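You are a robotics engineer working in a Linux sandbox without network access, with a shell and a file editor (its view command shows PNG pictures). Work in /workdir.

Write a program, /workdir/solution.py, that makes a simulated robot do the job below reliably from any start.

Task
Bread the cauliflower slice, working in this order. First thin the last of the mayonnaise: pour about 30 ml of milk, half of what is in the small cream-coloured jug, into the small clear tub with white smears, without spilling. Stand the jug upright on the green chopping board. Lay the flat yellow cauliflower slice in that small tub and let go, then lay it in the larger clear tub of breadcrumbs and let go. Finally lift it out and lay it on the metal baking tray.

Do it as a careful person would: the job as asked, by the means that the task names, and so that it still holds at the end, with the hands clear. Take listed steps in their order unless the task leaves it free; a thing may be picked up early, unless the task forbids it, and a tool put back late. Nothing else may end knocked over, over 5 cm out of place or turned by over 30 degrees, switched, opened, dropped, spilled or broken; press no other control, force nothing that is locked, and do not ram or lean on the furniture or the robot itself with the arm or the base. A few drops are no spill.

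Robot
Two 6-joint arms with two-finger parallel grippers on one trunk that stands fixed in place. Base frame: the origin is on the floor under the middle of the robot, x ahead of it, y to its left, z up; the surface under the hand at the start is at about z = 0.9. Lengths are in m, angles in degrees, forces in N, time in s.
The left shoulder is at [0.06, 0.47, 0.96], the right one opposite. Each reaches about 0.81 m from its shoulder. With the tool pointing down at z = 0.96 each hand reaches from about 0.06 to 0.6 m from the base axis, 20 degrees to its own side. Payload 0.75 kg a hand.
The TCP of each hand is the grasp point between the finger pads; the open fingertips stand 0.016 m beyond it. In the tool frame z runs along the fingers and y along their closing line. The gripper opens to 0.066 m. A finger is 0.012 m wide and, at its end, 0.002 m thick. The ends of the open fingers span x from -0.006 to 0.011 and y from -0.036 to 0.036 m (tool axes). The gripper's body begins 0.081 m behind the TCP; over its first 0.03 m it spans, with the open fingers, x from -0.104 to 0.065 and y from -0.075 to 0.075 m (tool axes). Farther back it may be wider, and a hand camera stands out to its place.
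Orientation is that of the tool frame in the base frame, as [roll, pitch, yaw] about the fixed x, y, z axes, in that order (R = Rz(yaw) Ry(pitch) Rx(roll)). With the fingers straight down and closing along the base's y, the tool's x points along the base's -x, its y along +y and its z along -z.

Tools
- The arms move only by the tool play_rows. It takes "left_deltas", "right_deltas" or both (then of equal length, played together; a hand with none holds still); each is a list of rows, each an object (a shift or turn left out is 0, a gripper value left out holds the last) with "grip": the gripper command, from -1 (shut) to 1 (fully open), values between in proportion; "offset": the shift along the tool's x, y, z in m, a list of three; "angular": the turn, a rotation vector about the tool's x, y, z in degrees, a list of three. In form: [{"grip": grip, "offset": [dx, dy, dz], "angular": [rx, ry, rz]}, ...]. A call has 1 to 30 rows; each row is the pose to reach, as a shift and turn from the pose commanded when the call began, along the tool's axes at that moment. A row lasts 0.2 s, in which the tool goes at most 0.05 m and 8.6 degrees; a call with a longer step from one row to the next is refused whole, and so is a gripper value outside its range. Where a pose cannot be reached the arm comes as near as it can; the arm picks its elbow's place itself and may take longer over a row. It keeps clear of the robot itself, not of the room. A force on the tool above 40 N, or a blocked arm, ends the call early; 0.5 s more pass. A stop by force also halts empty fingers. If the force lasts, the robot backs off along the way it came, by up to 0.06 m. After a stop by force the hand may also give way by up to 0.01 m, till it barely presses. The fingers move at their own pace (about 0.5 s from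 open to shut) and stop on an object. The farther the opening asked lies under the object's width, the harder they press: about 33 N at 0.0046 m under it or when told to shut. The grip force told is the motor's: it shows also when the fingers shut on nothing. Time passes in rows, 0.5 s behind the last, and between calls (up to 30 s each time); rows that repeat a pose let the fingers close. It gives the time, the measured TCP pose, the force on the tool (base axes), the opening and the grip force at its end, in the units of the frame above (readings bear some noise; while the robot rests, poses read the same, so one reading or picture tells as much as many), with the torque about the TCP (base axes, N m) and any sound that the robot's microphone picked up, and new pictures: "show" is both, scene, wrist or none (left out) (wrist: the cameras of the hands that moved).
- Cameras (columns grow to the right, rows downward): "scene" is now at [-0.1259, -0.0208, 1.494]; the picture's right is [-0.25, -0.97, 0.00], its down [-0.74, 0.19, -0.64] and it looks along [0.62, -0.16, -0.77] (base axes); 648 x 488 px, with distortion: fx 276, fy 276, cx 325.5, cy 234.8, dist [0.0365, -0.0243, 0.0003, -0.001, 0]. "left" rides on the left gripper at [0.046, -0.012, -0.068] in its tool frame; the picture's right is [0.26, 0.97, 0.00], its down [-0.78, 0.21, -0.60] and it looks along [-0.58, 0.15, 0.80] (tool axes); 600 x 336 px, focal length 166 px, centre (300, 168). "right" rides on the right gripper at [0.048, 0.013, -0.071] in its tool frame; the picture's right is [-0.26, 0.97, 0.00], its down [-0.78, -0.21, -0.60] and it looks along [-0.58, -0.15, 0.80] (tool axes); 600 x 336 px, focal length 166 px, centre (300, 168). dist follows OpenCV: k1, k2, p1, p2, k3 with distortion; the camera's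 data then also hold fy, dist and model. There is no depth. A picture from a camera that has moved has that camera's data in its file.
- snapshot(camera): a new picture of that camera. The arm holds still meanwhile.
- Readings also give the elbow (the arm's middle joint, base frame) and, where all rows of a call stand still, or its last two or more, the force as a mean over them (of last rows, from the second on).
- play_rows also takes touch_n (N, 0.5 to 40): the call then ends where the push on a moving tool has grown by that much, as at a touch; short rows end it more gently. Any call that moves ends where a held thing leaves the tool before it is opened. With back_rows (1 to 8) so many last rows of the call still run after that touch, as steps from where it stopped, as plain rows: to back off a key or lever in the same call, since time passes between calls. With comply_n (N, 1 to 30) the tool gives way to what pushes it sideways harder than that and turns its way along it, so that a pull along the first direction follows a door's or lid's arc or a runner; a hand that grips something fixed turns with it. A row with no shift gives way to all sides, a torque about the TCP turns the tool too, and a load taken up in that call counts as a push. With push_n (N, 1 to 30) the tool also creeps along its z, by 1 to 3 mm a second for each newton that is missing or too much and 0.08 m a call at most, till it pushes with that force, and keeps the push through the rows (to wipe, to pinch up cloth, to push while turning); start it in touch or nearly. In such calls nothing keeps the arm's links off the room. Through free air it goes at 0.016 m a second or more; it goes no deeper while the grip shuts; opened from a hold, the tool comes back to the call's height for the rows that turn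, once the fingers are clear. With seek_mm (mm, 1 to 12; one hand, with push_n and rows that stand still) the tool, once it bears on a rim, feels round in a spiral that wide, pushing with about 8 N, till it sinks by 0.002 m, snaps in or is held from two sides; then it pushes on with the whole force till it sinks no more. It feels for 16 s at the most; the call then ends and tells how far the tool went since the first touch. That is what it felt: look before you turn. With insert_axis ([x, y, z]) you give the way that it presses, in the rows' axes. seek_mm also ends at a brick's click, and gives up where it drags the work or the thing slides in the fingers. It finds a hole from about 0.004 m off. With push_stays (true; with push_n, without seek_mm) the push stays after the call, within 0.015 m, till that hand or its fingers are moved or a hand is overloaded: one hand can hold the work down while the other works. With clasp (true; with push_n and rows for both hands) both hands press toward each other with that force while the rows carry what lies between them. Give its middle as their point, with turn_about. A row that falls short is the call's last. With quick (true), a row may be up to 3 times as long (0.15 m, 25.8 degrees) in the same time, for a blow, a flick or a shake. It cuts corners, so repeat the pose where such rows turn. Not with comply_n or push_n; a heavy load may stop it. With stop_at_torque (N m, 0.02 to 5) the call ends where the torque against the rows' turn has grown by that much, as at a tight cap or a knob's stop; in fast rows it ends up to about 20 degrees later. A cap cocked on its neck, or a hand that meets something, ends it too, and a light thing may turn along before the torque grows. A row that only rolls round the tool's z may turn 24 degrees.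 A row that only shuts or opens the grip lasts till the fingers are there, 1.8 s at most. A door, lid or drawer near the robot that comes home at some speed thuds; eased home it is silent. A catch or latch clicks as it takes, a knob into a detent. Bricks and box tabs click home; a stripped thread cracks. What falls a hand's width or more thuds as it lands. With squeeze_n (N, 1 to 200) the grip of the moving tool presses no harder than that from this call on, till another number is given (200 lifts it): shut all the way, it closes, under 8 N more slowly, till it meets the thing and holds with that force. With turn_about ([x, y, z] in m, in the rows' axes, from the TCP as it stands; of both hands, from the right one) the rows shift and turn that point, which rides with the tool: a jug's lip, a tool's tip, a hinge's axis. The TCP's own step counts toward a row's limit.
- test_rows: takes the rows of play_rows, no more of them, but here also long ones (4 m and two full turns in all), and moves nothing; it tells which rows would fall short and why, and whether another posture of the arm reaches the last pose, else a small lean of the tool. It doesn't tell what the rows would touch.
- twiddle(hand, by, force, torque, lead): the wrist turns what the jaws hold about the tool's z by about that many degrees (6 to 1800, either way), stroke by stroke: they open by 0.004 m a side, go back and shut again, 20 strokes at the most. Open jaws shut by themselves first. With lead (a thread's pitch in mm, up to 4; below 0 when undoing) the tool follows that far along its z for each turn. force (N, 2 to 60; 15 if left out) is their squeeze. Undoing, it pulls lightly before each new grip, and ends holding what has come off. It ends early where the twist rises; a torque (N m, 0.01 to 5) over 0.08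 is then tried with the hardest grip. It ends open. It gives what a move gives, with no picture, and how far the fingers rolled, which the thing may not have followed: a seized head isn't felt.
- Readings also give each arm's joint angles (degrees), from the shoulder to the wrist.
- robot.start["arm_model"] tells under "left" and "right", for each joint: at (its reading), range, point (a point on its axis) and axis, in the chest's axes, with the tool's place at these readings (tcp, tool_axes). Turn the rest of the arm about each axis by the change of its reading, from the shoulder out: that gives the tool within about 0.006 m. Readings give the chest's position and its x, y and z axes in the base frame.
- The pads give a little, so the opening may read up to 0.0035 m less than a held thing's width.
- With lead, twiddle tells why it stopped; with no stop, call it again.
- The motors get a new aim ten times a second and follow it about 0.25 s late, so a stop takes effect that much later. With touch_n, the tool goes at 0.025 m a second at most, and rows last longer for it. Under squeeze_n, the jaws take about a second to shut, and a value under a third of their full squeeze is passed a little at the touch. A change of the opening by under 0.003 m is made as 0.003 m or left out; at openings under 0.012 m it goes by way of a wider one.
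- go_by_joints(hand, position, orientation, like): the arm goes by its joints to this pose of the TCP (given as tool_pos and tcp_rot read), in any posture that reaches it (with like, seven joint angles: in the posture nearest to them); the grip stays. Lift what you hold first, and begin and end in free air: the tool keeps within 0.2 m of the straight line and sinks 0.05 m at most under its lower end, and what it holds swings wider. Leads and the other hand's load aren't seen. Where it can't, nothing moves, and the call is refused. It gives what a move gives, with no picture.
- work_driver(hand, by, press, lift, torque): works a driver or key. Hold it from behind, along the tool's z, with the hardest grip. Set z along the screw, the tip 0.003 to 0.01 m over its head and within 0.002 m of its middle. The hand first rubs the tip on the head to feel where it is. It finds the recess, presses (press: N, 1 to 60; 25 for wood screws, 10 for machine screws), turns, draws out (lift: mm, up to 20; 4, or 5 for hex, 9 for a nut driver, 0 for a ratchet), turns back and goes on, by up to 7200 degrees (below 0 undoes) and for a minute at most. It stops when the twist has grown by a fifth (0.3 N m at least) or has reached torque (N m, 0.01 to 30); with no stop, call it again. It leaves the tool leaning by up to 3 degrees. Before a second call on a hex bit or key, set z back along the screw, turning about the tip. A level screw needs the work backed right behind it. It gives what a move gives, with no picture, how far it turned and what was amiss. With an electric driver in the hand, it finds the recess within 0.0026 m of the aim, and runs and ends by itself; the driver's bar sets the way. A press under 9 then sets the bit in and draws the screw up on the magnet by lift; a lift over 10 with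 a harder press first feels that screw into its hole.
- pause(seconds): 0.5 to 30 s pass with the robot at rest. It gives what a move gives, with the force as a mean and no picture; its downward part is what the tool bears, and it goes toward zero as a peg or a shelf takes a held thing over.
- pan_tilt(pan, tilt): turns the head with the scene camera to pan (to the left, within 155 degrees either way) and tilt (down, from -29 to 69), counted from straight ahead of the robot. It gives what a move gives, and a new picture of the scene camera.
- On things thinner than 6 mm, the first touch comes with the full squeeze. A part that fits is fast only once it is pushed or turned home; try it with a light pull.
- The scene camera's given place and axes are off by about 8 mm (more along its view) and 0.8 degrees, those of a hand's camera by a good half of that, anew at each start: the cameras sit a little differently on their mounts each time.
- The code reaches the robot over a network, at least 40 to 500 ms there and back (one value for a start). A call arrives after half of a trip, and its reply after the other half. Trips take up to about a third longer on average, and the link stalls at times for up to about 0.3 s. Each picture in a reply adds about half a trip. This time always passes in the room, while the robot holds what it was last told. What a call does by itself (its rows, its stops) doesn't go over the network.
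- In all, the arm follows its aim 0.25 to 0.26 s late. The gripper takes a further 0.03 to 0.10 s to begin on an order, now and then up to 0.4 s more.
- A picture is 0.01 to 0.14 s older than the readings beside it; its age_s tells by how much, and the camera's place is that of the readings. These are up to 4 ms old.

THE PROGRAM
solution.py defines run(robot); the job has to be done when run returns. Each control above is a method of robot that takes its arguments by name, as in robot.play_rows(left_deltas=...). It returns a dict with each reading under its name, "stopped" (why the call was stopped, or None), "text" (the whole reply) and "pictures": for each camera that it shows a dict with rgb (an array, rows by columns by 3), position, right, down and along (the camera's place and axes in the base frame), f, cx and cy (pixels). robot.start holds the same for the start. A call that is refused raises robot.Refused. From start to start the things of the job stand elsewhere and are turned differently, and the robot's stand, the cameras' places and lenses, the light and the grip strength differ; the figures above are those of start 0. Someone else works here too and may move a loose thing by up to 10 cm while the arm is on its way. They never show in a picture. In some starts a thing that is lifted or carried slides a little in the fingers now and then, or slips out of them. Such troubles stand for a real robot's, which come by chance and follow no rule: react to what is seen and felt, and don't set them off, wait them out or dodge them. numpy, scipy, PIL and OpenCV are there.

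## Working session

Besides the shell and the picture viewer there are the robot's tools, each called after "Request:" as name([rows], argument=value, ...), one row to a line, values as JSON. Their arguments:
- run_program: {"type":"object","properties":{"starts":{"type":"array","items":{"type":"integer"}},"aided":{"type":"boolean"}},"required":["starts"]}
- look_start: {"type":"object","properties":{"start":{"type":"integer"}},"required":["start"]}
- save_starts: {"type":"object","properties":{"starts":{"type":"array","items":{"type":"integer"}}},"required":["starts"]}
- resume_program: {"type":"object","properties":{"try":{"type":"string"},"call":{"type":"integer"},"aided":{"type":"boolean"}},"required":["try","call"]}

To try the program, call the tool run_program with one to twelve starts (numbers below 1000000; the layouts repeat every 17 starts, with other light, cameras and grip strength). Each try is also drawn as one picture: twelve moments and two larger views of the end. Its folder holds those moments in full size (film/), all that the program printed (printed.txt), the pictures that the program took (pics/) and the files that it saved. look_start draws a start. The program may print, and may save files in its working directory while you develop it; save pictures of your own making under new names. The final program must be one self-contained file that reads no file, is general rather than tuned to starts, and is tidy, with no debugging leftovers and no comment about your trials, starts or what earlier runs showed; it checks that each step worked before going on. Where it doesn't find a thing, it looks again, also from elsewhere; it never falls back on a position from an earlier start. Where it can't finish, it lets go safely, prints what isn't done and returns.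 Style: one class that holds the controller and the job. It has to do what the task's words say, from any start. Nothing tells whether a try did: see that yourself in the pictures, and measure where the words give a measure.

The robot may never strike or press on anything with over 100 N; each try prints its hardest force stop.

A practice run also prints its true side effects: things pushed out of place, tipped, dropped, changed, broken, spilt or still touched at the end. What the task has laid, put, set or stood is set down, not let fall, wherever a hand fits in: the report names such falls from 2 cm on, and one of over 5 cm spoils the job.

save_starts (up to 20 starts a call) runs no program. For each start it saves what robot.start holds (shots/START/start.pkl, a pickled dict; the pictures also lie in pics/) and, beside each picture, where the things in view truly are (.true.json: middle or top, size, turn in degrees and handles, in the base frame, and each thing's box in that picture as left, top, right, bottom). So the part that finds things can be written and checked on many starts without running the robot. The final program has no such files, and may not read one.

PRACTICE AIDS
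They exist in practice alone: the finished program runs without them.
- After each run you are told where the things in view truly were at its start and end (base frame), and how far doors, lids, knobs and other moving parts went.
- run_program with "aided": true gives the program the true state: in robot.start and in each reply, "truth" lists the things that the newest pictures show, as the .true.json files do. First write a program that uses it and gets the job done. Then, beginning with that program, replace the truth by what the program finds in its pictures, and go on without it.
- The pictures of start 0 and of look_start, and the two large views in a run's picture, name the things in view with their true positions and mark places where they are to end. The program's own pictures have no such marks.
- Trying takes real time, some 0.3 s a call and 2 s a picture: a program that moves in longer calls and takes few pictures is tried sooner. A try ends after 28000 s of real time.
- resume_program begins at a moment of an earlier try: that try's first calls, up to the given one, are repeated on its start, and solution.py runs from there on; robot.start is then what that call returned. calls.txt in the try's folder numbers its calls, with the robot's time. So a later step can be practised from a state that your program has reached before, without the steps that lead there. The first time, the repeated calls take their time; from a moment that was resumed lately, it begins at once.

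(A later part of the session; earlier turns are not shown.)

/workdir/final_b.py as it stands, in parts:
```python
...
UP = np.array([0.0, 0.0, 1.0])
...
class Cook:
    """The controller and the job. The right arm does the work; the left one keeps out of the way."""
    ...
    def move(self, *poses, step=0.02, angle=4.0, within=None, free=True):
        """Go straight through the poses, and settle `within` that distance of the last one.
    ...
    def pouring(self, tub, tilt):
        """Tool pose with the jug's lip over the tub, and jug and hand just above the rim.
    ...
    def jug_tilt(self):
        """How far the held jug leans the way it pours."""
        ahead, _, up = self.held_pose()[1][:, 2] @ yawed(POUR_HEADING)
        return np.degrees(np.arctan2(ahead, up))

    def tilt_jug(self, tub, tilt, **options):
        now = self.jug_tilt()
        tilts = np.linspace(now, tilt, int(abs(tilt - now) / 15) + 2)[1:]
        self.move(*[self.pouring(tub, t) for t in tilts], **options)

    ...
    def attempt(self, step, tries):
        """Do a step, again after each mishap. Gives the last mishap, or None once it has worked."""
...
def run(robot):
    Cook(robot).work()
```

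View /workdir/v/a.png

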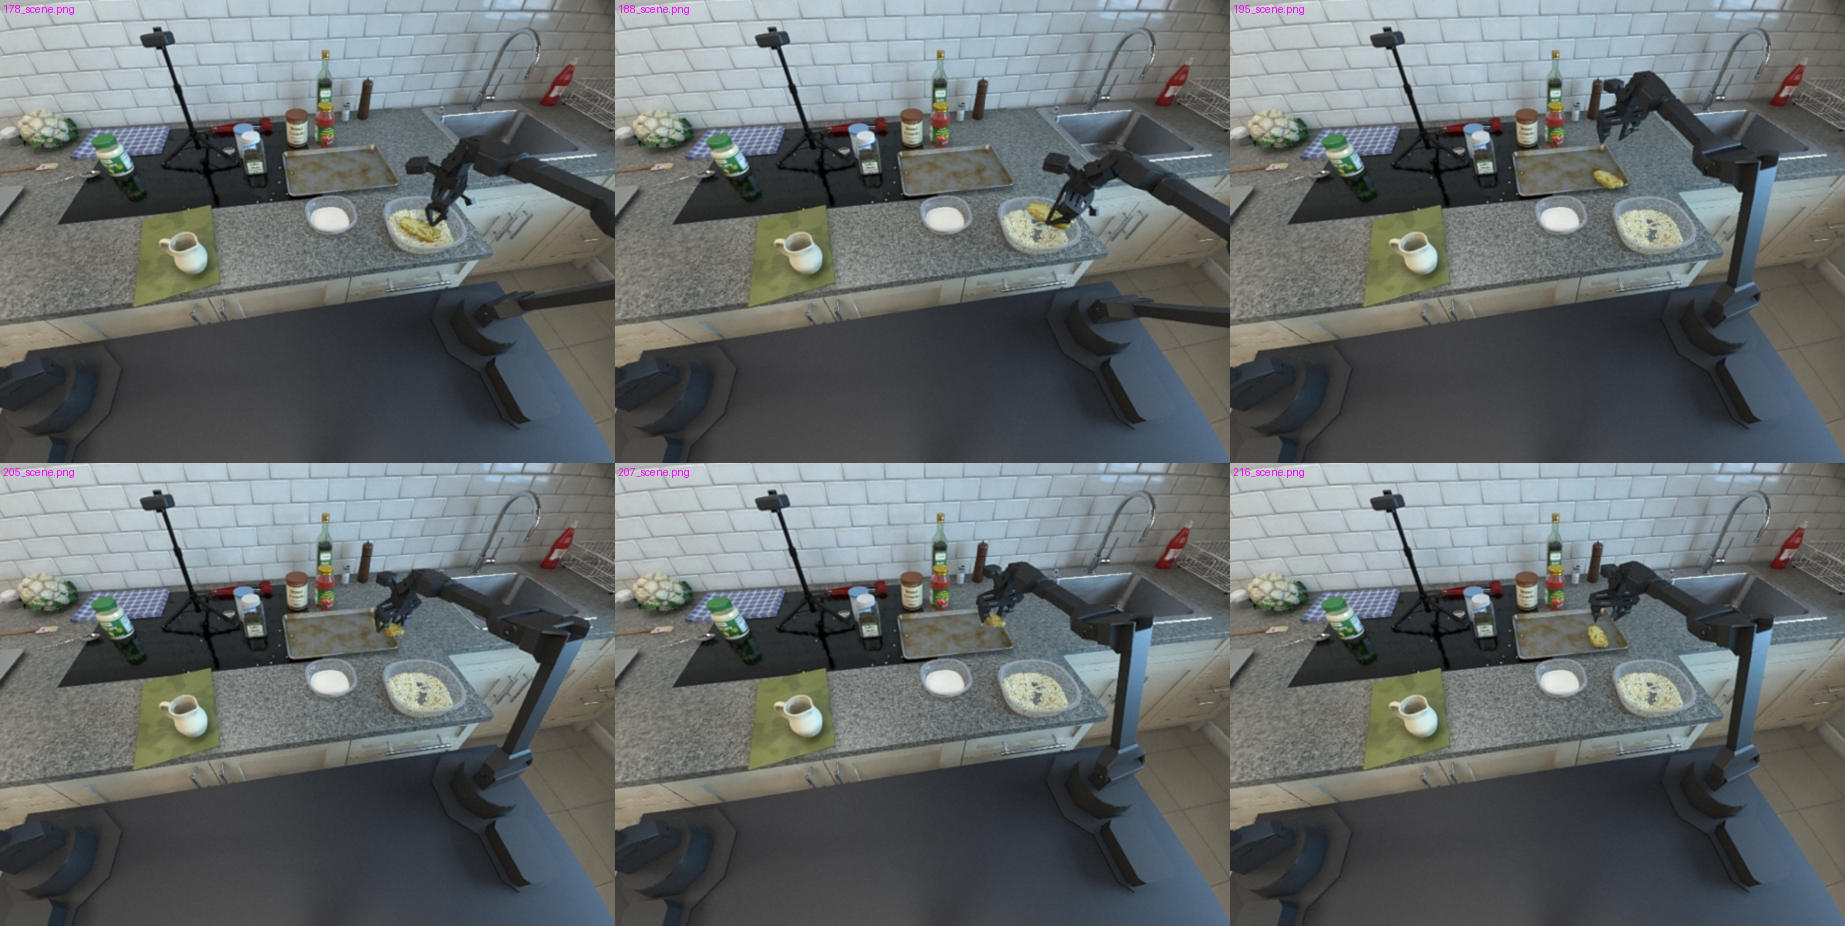

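View /workdir/v/b.png

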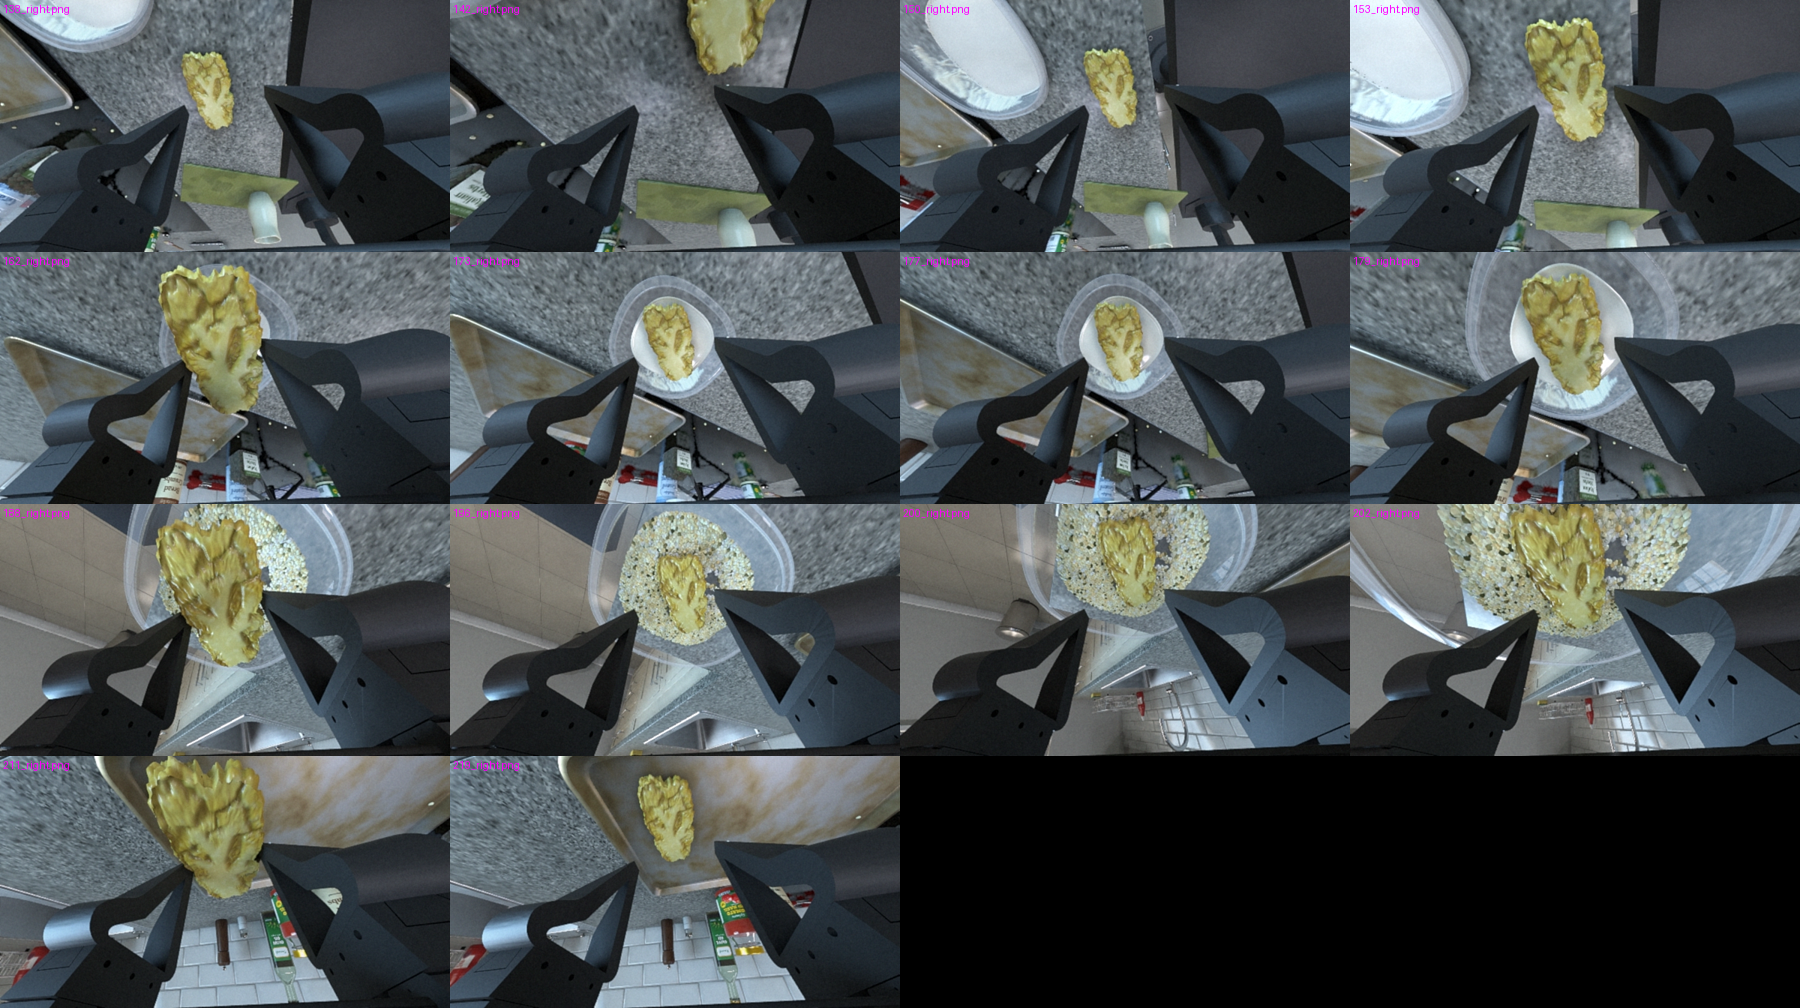

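View /workdir/v/c.png

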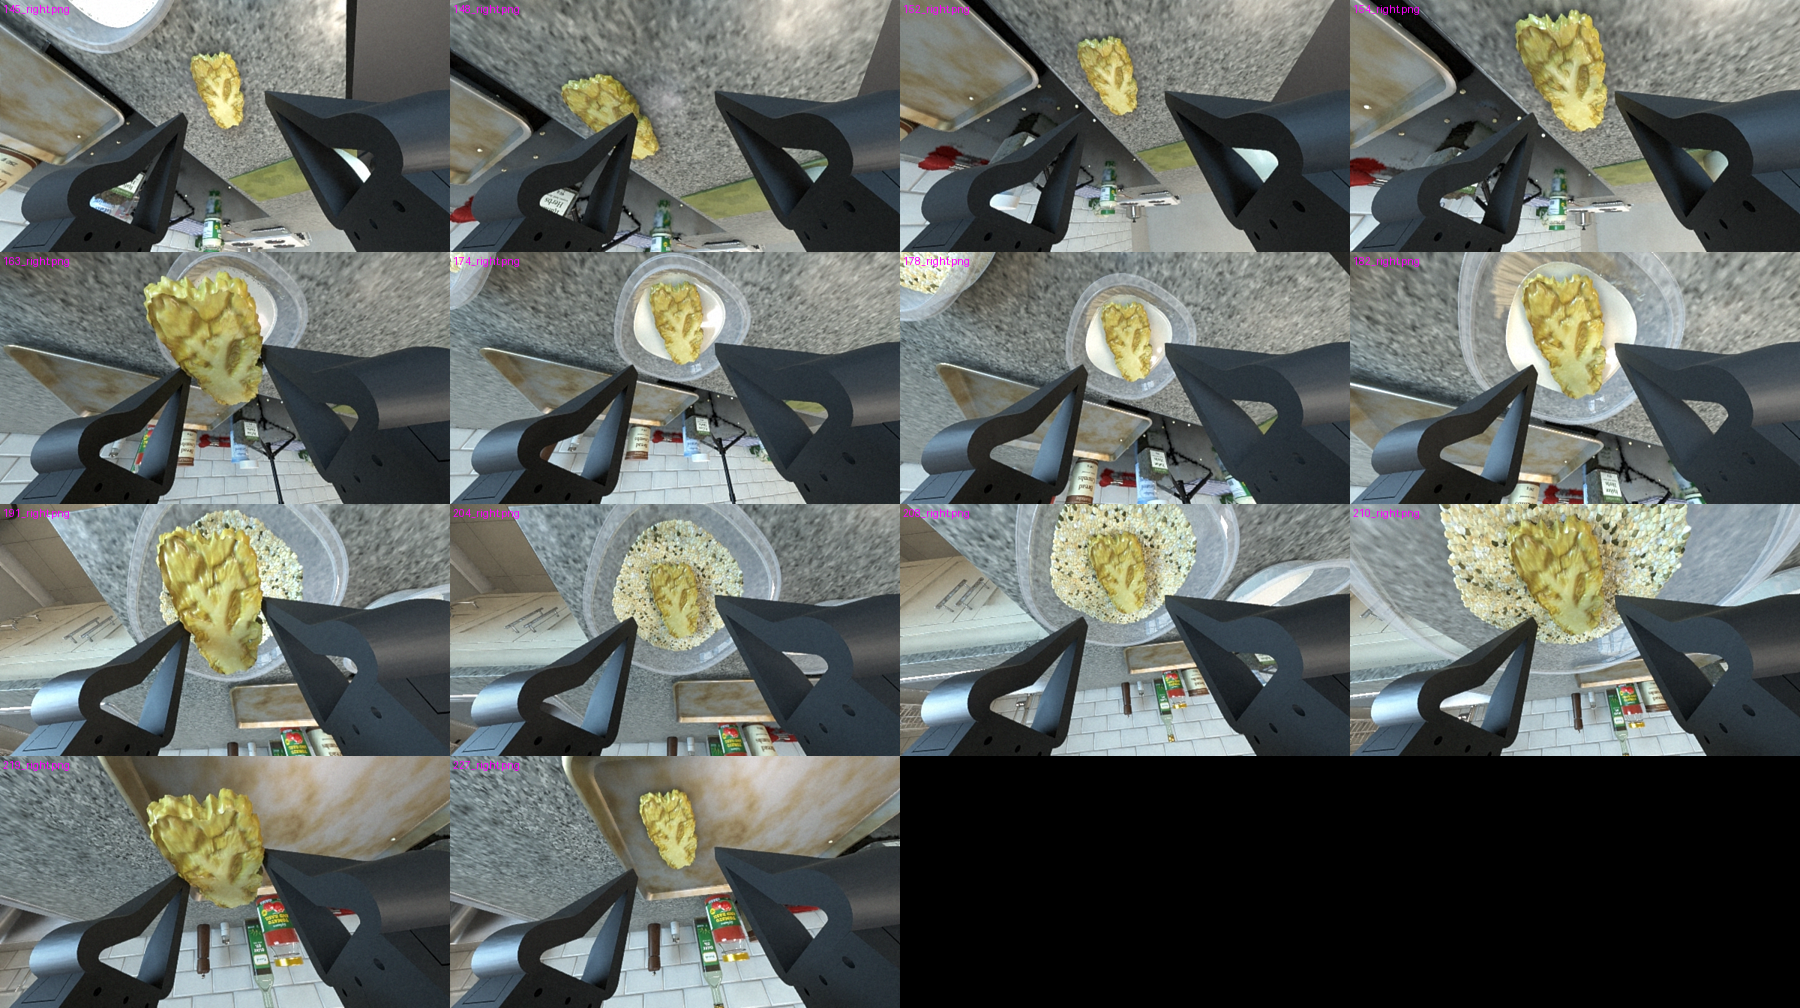

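```bash
cd /workdir && cat mk.sh; echo ----; cat x19a.py; echo ----; cat x19.py; echo ----; cat x19b.py; echo ----; cat fin.py; echo ---; for f in p0 p0b p1 p2 p3; do cmp $f.py ${f}_b.py; done
```

```text
#!/bin/bash
# dev build: ./mk.sh [extra.py]
cat p0.py p0b.py p1.py p2.py p3.py dev.py "$@" > solution.py
----
POUR=True
----

def run(robot):
    # measuring experiment: pour as usual, then empty the jug onto the counter; the spill report tells what was left
    c=Cook(Spy(robot))
    print(c.attempt(c.survey,2))
    if POUR:
        print(c.attempt(c.pour_milk,4))
    else:
        def get():
            c.hold_jug(); c.bend_wrist_left(); tub=c.find("small tub")
            c.move(c.pouring(tub, 0), step=0.012, angle=3); c.grip(0, rows=3, squeeze_n=FIRM); c.measure_held_jug()
        print(c.attempt(get,4))
    if c.holds!='jug': return
    tub=c.places['small tub']+[0.0,0.17,0]
    p,R=c.pouring(tub,0)
    c.move((p+0.01*UP,R),step=0.012,angle=3)
    c.tilt_jug(tub,60,angle=3)
    for t in range(66,125,6):
        try:
            c.tilt_jug(tub,t,angle=1.0)
        except RuntimeError as e:
            print(t,e); break
    robot.pause(seconds=6)
    print(c.jug_tilt(),c.joints())
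----
POUR=False
----
"""build the final solution.py: no dev part, no notes"""
import re, ast, sys
s=''.join(open(f'{n}.py').read() for n in ('p0','p0b','p1','p2','p3'))
s='\n'.join(l for l in s.split('\n') if not l.strip().startswith('self.note('))
s=re.sub(r'\n{4,}','\n\n\n',s).rstrip('\n')+'\n'
assert 'note' not in s.replace('unless noted','').replace('Note that',''), 'note left'
tree=ast.parse(s)
names={n.id for n in ast.walk(tree) if isinstance(n,ast.Name) and isinstance(n.ctx,ast.Load)}|{n.attr for n in ast.walk(tree) if isinstance(n,ast.Attribute) and isinstance(n.ctx,ast.Load)}
for n in ast.walk(tree):
    if isinstance(n,(ast.Import,ast.ImportFrom)):
        for a in n.names:
            if (a.asname or a.name) not in names: print('unused import',a.name)
    if isinstance(n,ast.FunctionDef):
        if n.name not in names and n.name not in('run','__init__'): print('unused def',n.name)
        loc={m.id for m in ast.walk(n) if isinstance(m,ast.Name) and isinstance(m.ctx,ast.Load)}
        for m in ast.walk(n):
            if isinstance(m,ast.Name) and isinstance(m.ctx,ast.Store) and m.id not in loc and m.id!='_': print('unused local',n.name,m.id)
        for a in n.args.args:
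            if a.arg not in loc: print('unused arg',n.name,a.arg)
for n in tree.body:
    if isinstance(n,ast.Assign):
        for t in ast.walk(n.targets[0]):
            if isinstance(t,ast.Name) and t.id not in names: print('unused const',t.id)
for i,l in enumerate(s.split('\n'),1):
    if len(l)>110: print('long',i,len(l))
open(sys.argv[1] if len(sys.argv)>1 else 'solution.py','w').write(s); print(len(s.split('\n')),'lines')
---
--
36-- (ctx 7) run 029: v5 (neck grip + roll pour) 5/5 aided, no side effects
37:- dose measured (x15.py, resume + empty on counter): fill 60 in 43,52,59,48; poured 31,35,31,32
38-- rake fallback (draw_slice_in) tested in run 038, works. next: aided batches from start 60
39-- batch 039 (60-71 aided): 10/12; 64 jug dropped, 71 crumb tub finder flips
40-- fixed: ease before release (hand sank 16mm and wedged jug), crumb finder, wrist wait in settle. t34.py/t35.py RUN.. = score/offset stats, t32/t33 = finder regression
--
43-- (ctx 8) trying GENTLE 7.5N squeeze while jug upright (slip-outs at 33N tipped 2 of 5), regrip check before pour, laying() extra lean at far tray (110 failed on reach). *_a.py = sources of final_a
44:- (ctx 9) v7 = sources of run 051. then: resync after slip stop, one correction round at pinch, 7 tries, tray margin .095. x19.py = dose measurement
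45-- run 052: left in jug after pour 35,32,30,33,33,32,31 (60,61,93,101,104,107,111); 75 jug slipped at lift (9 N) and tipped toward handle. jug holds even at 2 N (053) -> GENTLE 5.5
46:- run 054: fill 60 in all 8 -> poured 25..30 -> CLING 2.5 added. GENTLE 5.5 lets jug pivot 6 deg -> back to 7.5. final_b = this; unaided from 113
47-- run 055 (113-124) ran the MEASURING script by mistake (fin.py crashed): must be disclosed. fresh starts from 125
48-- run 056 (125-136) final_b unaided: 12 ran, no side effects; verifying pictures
```

```bash
cd /workdir && ls runs | tail -60 | tr '\n' ' '; for d in runs/052_*; do echo == $d; tail -5 $d/printed.txt | cut -c1-250; done
```

```text
049_start48 049_start76 050_start89 050_start91 050_start93 050_start95 051_start43 051_start47 051_start48 051_start52 051_start54 051_start60 051_start61 051_start72 051_start75 051_start81 051_start89 051_start93 052_start101 052_start104 052_start107 052_start111 052_start60 052_start61 052_start75 052_start93 053_start0 053_start104 054_start101 054_start104 054_start107 054_start111 054_start60 054_start61 054_start75 054_start93 055_start113 055_start114 055_start115 055_start116 055_start117 055_start118 055_start119 055_start120 055_start121 055_start122 055_start123 055_start124 056_start125 056_start126 056_start127 056_start128 056_start129 056_start130 056_start131 056_start132 056_start133 056_start134 056_start135 056_start136 == runs/052_start101
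None
86.5 MISHAP the jug doesn't sit well in the fingers
199.7 first drop 74.9 fill 61 last 81.8
None
119.07278828907522 [  52.37640554    3.39290559  125.71166153    7.75104309  -40.45818306 -124.66817462]
== runs/052_start104
None
117.7 first drop 75.6 fill 58 last 82.5
None
119.2211566260597 [  42.80416574    3.74931413  124.84824731  -16.91134759  -40.02375046 -109.60243461]
== runs/052_start107
None
113.7 first drop 76.3 fill 55 last 83.2
None
119.3583076989509 [  42.24517578    3.24505396  125.9005028   -21.74256645  -42.68837181 -104.65380105]
== runs/052_start111
54.4 STOP stopped in row 7 (right hand): the held thing left the tool; the commanded pose is now the measured one [2.2, 0.8, 0.8] 0.0302 [ 45.   9. 104. -85.  24.  92.]
55.4 MISHAP the jug is not in the fingers
162.7 first drop 75.5 fill 58 last 82.4
None
119.39639361015908 [  39.45045534    4.29009613  123.47950038  -27.27284037  -37.62318184 -104.53974478]
== runs/052_start60
None
126.4 first drop 74.8 fill 62 last 81.6
None
119.38063460525622 [  38.90738195    4.49116549  123.56352993  -27.24178429  -38.44191043 -104.94957913]
== runs/052_start61
None
105.1 first drop 75.2 fill 60 last 82.0
None
119.40550043690544 [  62.46454591   -2.14953417  131.82145034   10.24094329  -41.53160495 -128.71437806]
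== runs/052_start75
  File "solution.py", line 1464, in run
    tub=c.places['small tub']+[0.0,0.17,0]
        ~~~~~~~~^^^^^^^^^^^^^
KeyError: 'small tub'
== runs/052_start93
None
138.9 first drop 77.8 fill 47 last 85.1
None
119.51985143024075 [ 37.28297342  19.61396252  99.78548159 -48.25073232 -31.3939218  -79.60298845]
```

```bash
cd /workdir
python - <<'E'
s=open('final_b.py').read()
i=s.index('def run(robot):')
s=s[:i]+'''def run(robot):
    # measuring experiment: pour as usual, then empty the jug onto the counter; the spill report tells what was left
    c=Cook(robot)
    print(c.attempt(c.survey,7))
    print(c.attempt(c.pour_milk,7), c.first_drop)
    if c.holds!='jug' or 'small tub' not in c.places: return
    try:
        tub=c.places['small tub']+[0.0,0.17,0]
        p,R=c.pouring(tub,0)
        c.move((p+0.01*UP,R),step=0.012,angle=3)
        c.tilt_jug(tub,60,angle=3)
        for t in range(66,125,6):
            c.tilt_jug(tub,t,angle=1.0)
    except RuntimeError as e:
        print(e)
    robot.pause(seconds=6)
    print(c.jug_tilt())
'''
compile(s,'solution.py','exec')
open('solution.py','w').write(s)
print('measuring build written')
E
tail -20 solution.py
```

```text
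measuring build written
            print(f"The hand is not clear, as {mishap}")


def run(robot):
    # measuring experiment: pour as usual, then empty the jug onto the counter; the spill report tells what was left
    c=Cook(robot)
    print(c.attempt(c.survey,7))
    print(c.attempt(c.pour_milk,7), c.first_drop)
    if c.holds!='jug' or 'small tub' not in c.places: return
    try:
        tub=c.places['small tub']+[0.0,0.17,0]
        p,R=c.pouring(tub,0)
        c.move((p+0.01*UP,R),step=0.012,angle=3)
        c.tilt_jug(tub,60,angle=3)
        for t in range(66,125,6):
            c.tilt_jug(tub,t,angle=1.0)
    except RuntimeError as e:
        print(e)
    robot.pause(seconds=6)
    print(c.jug_tilt())
```

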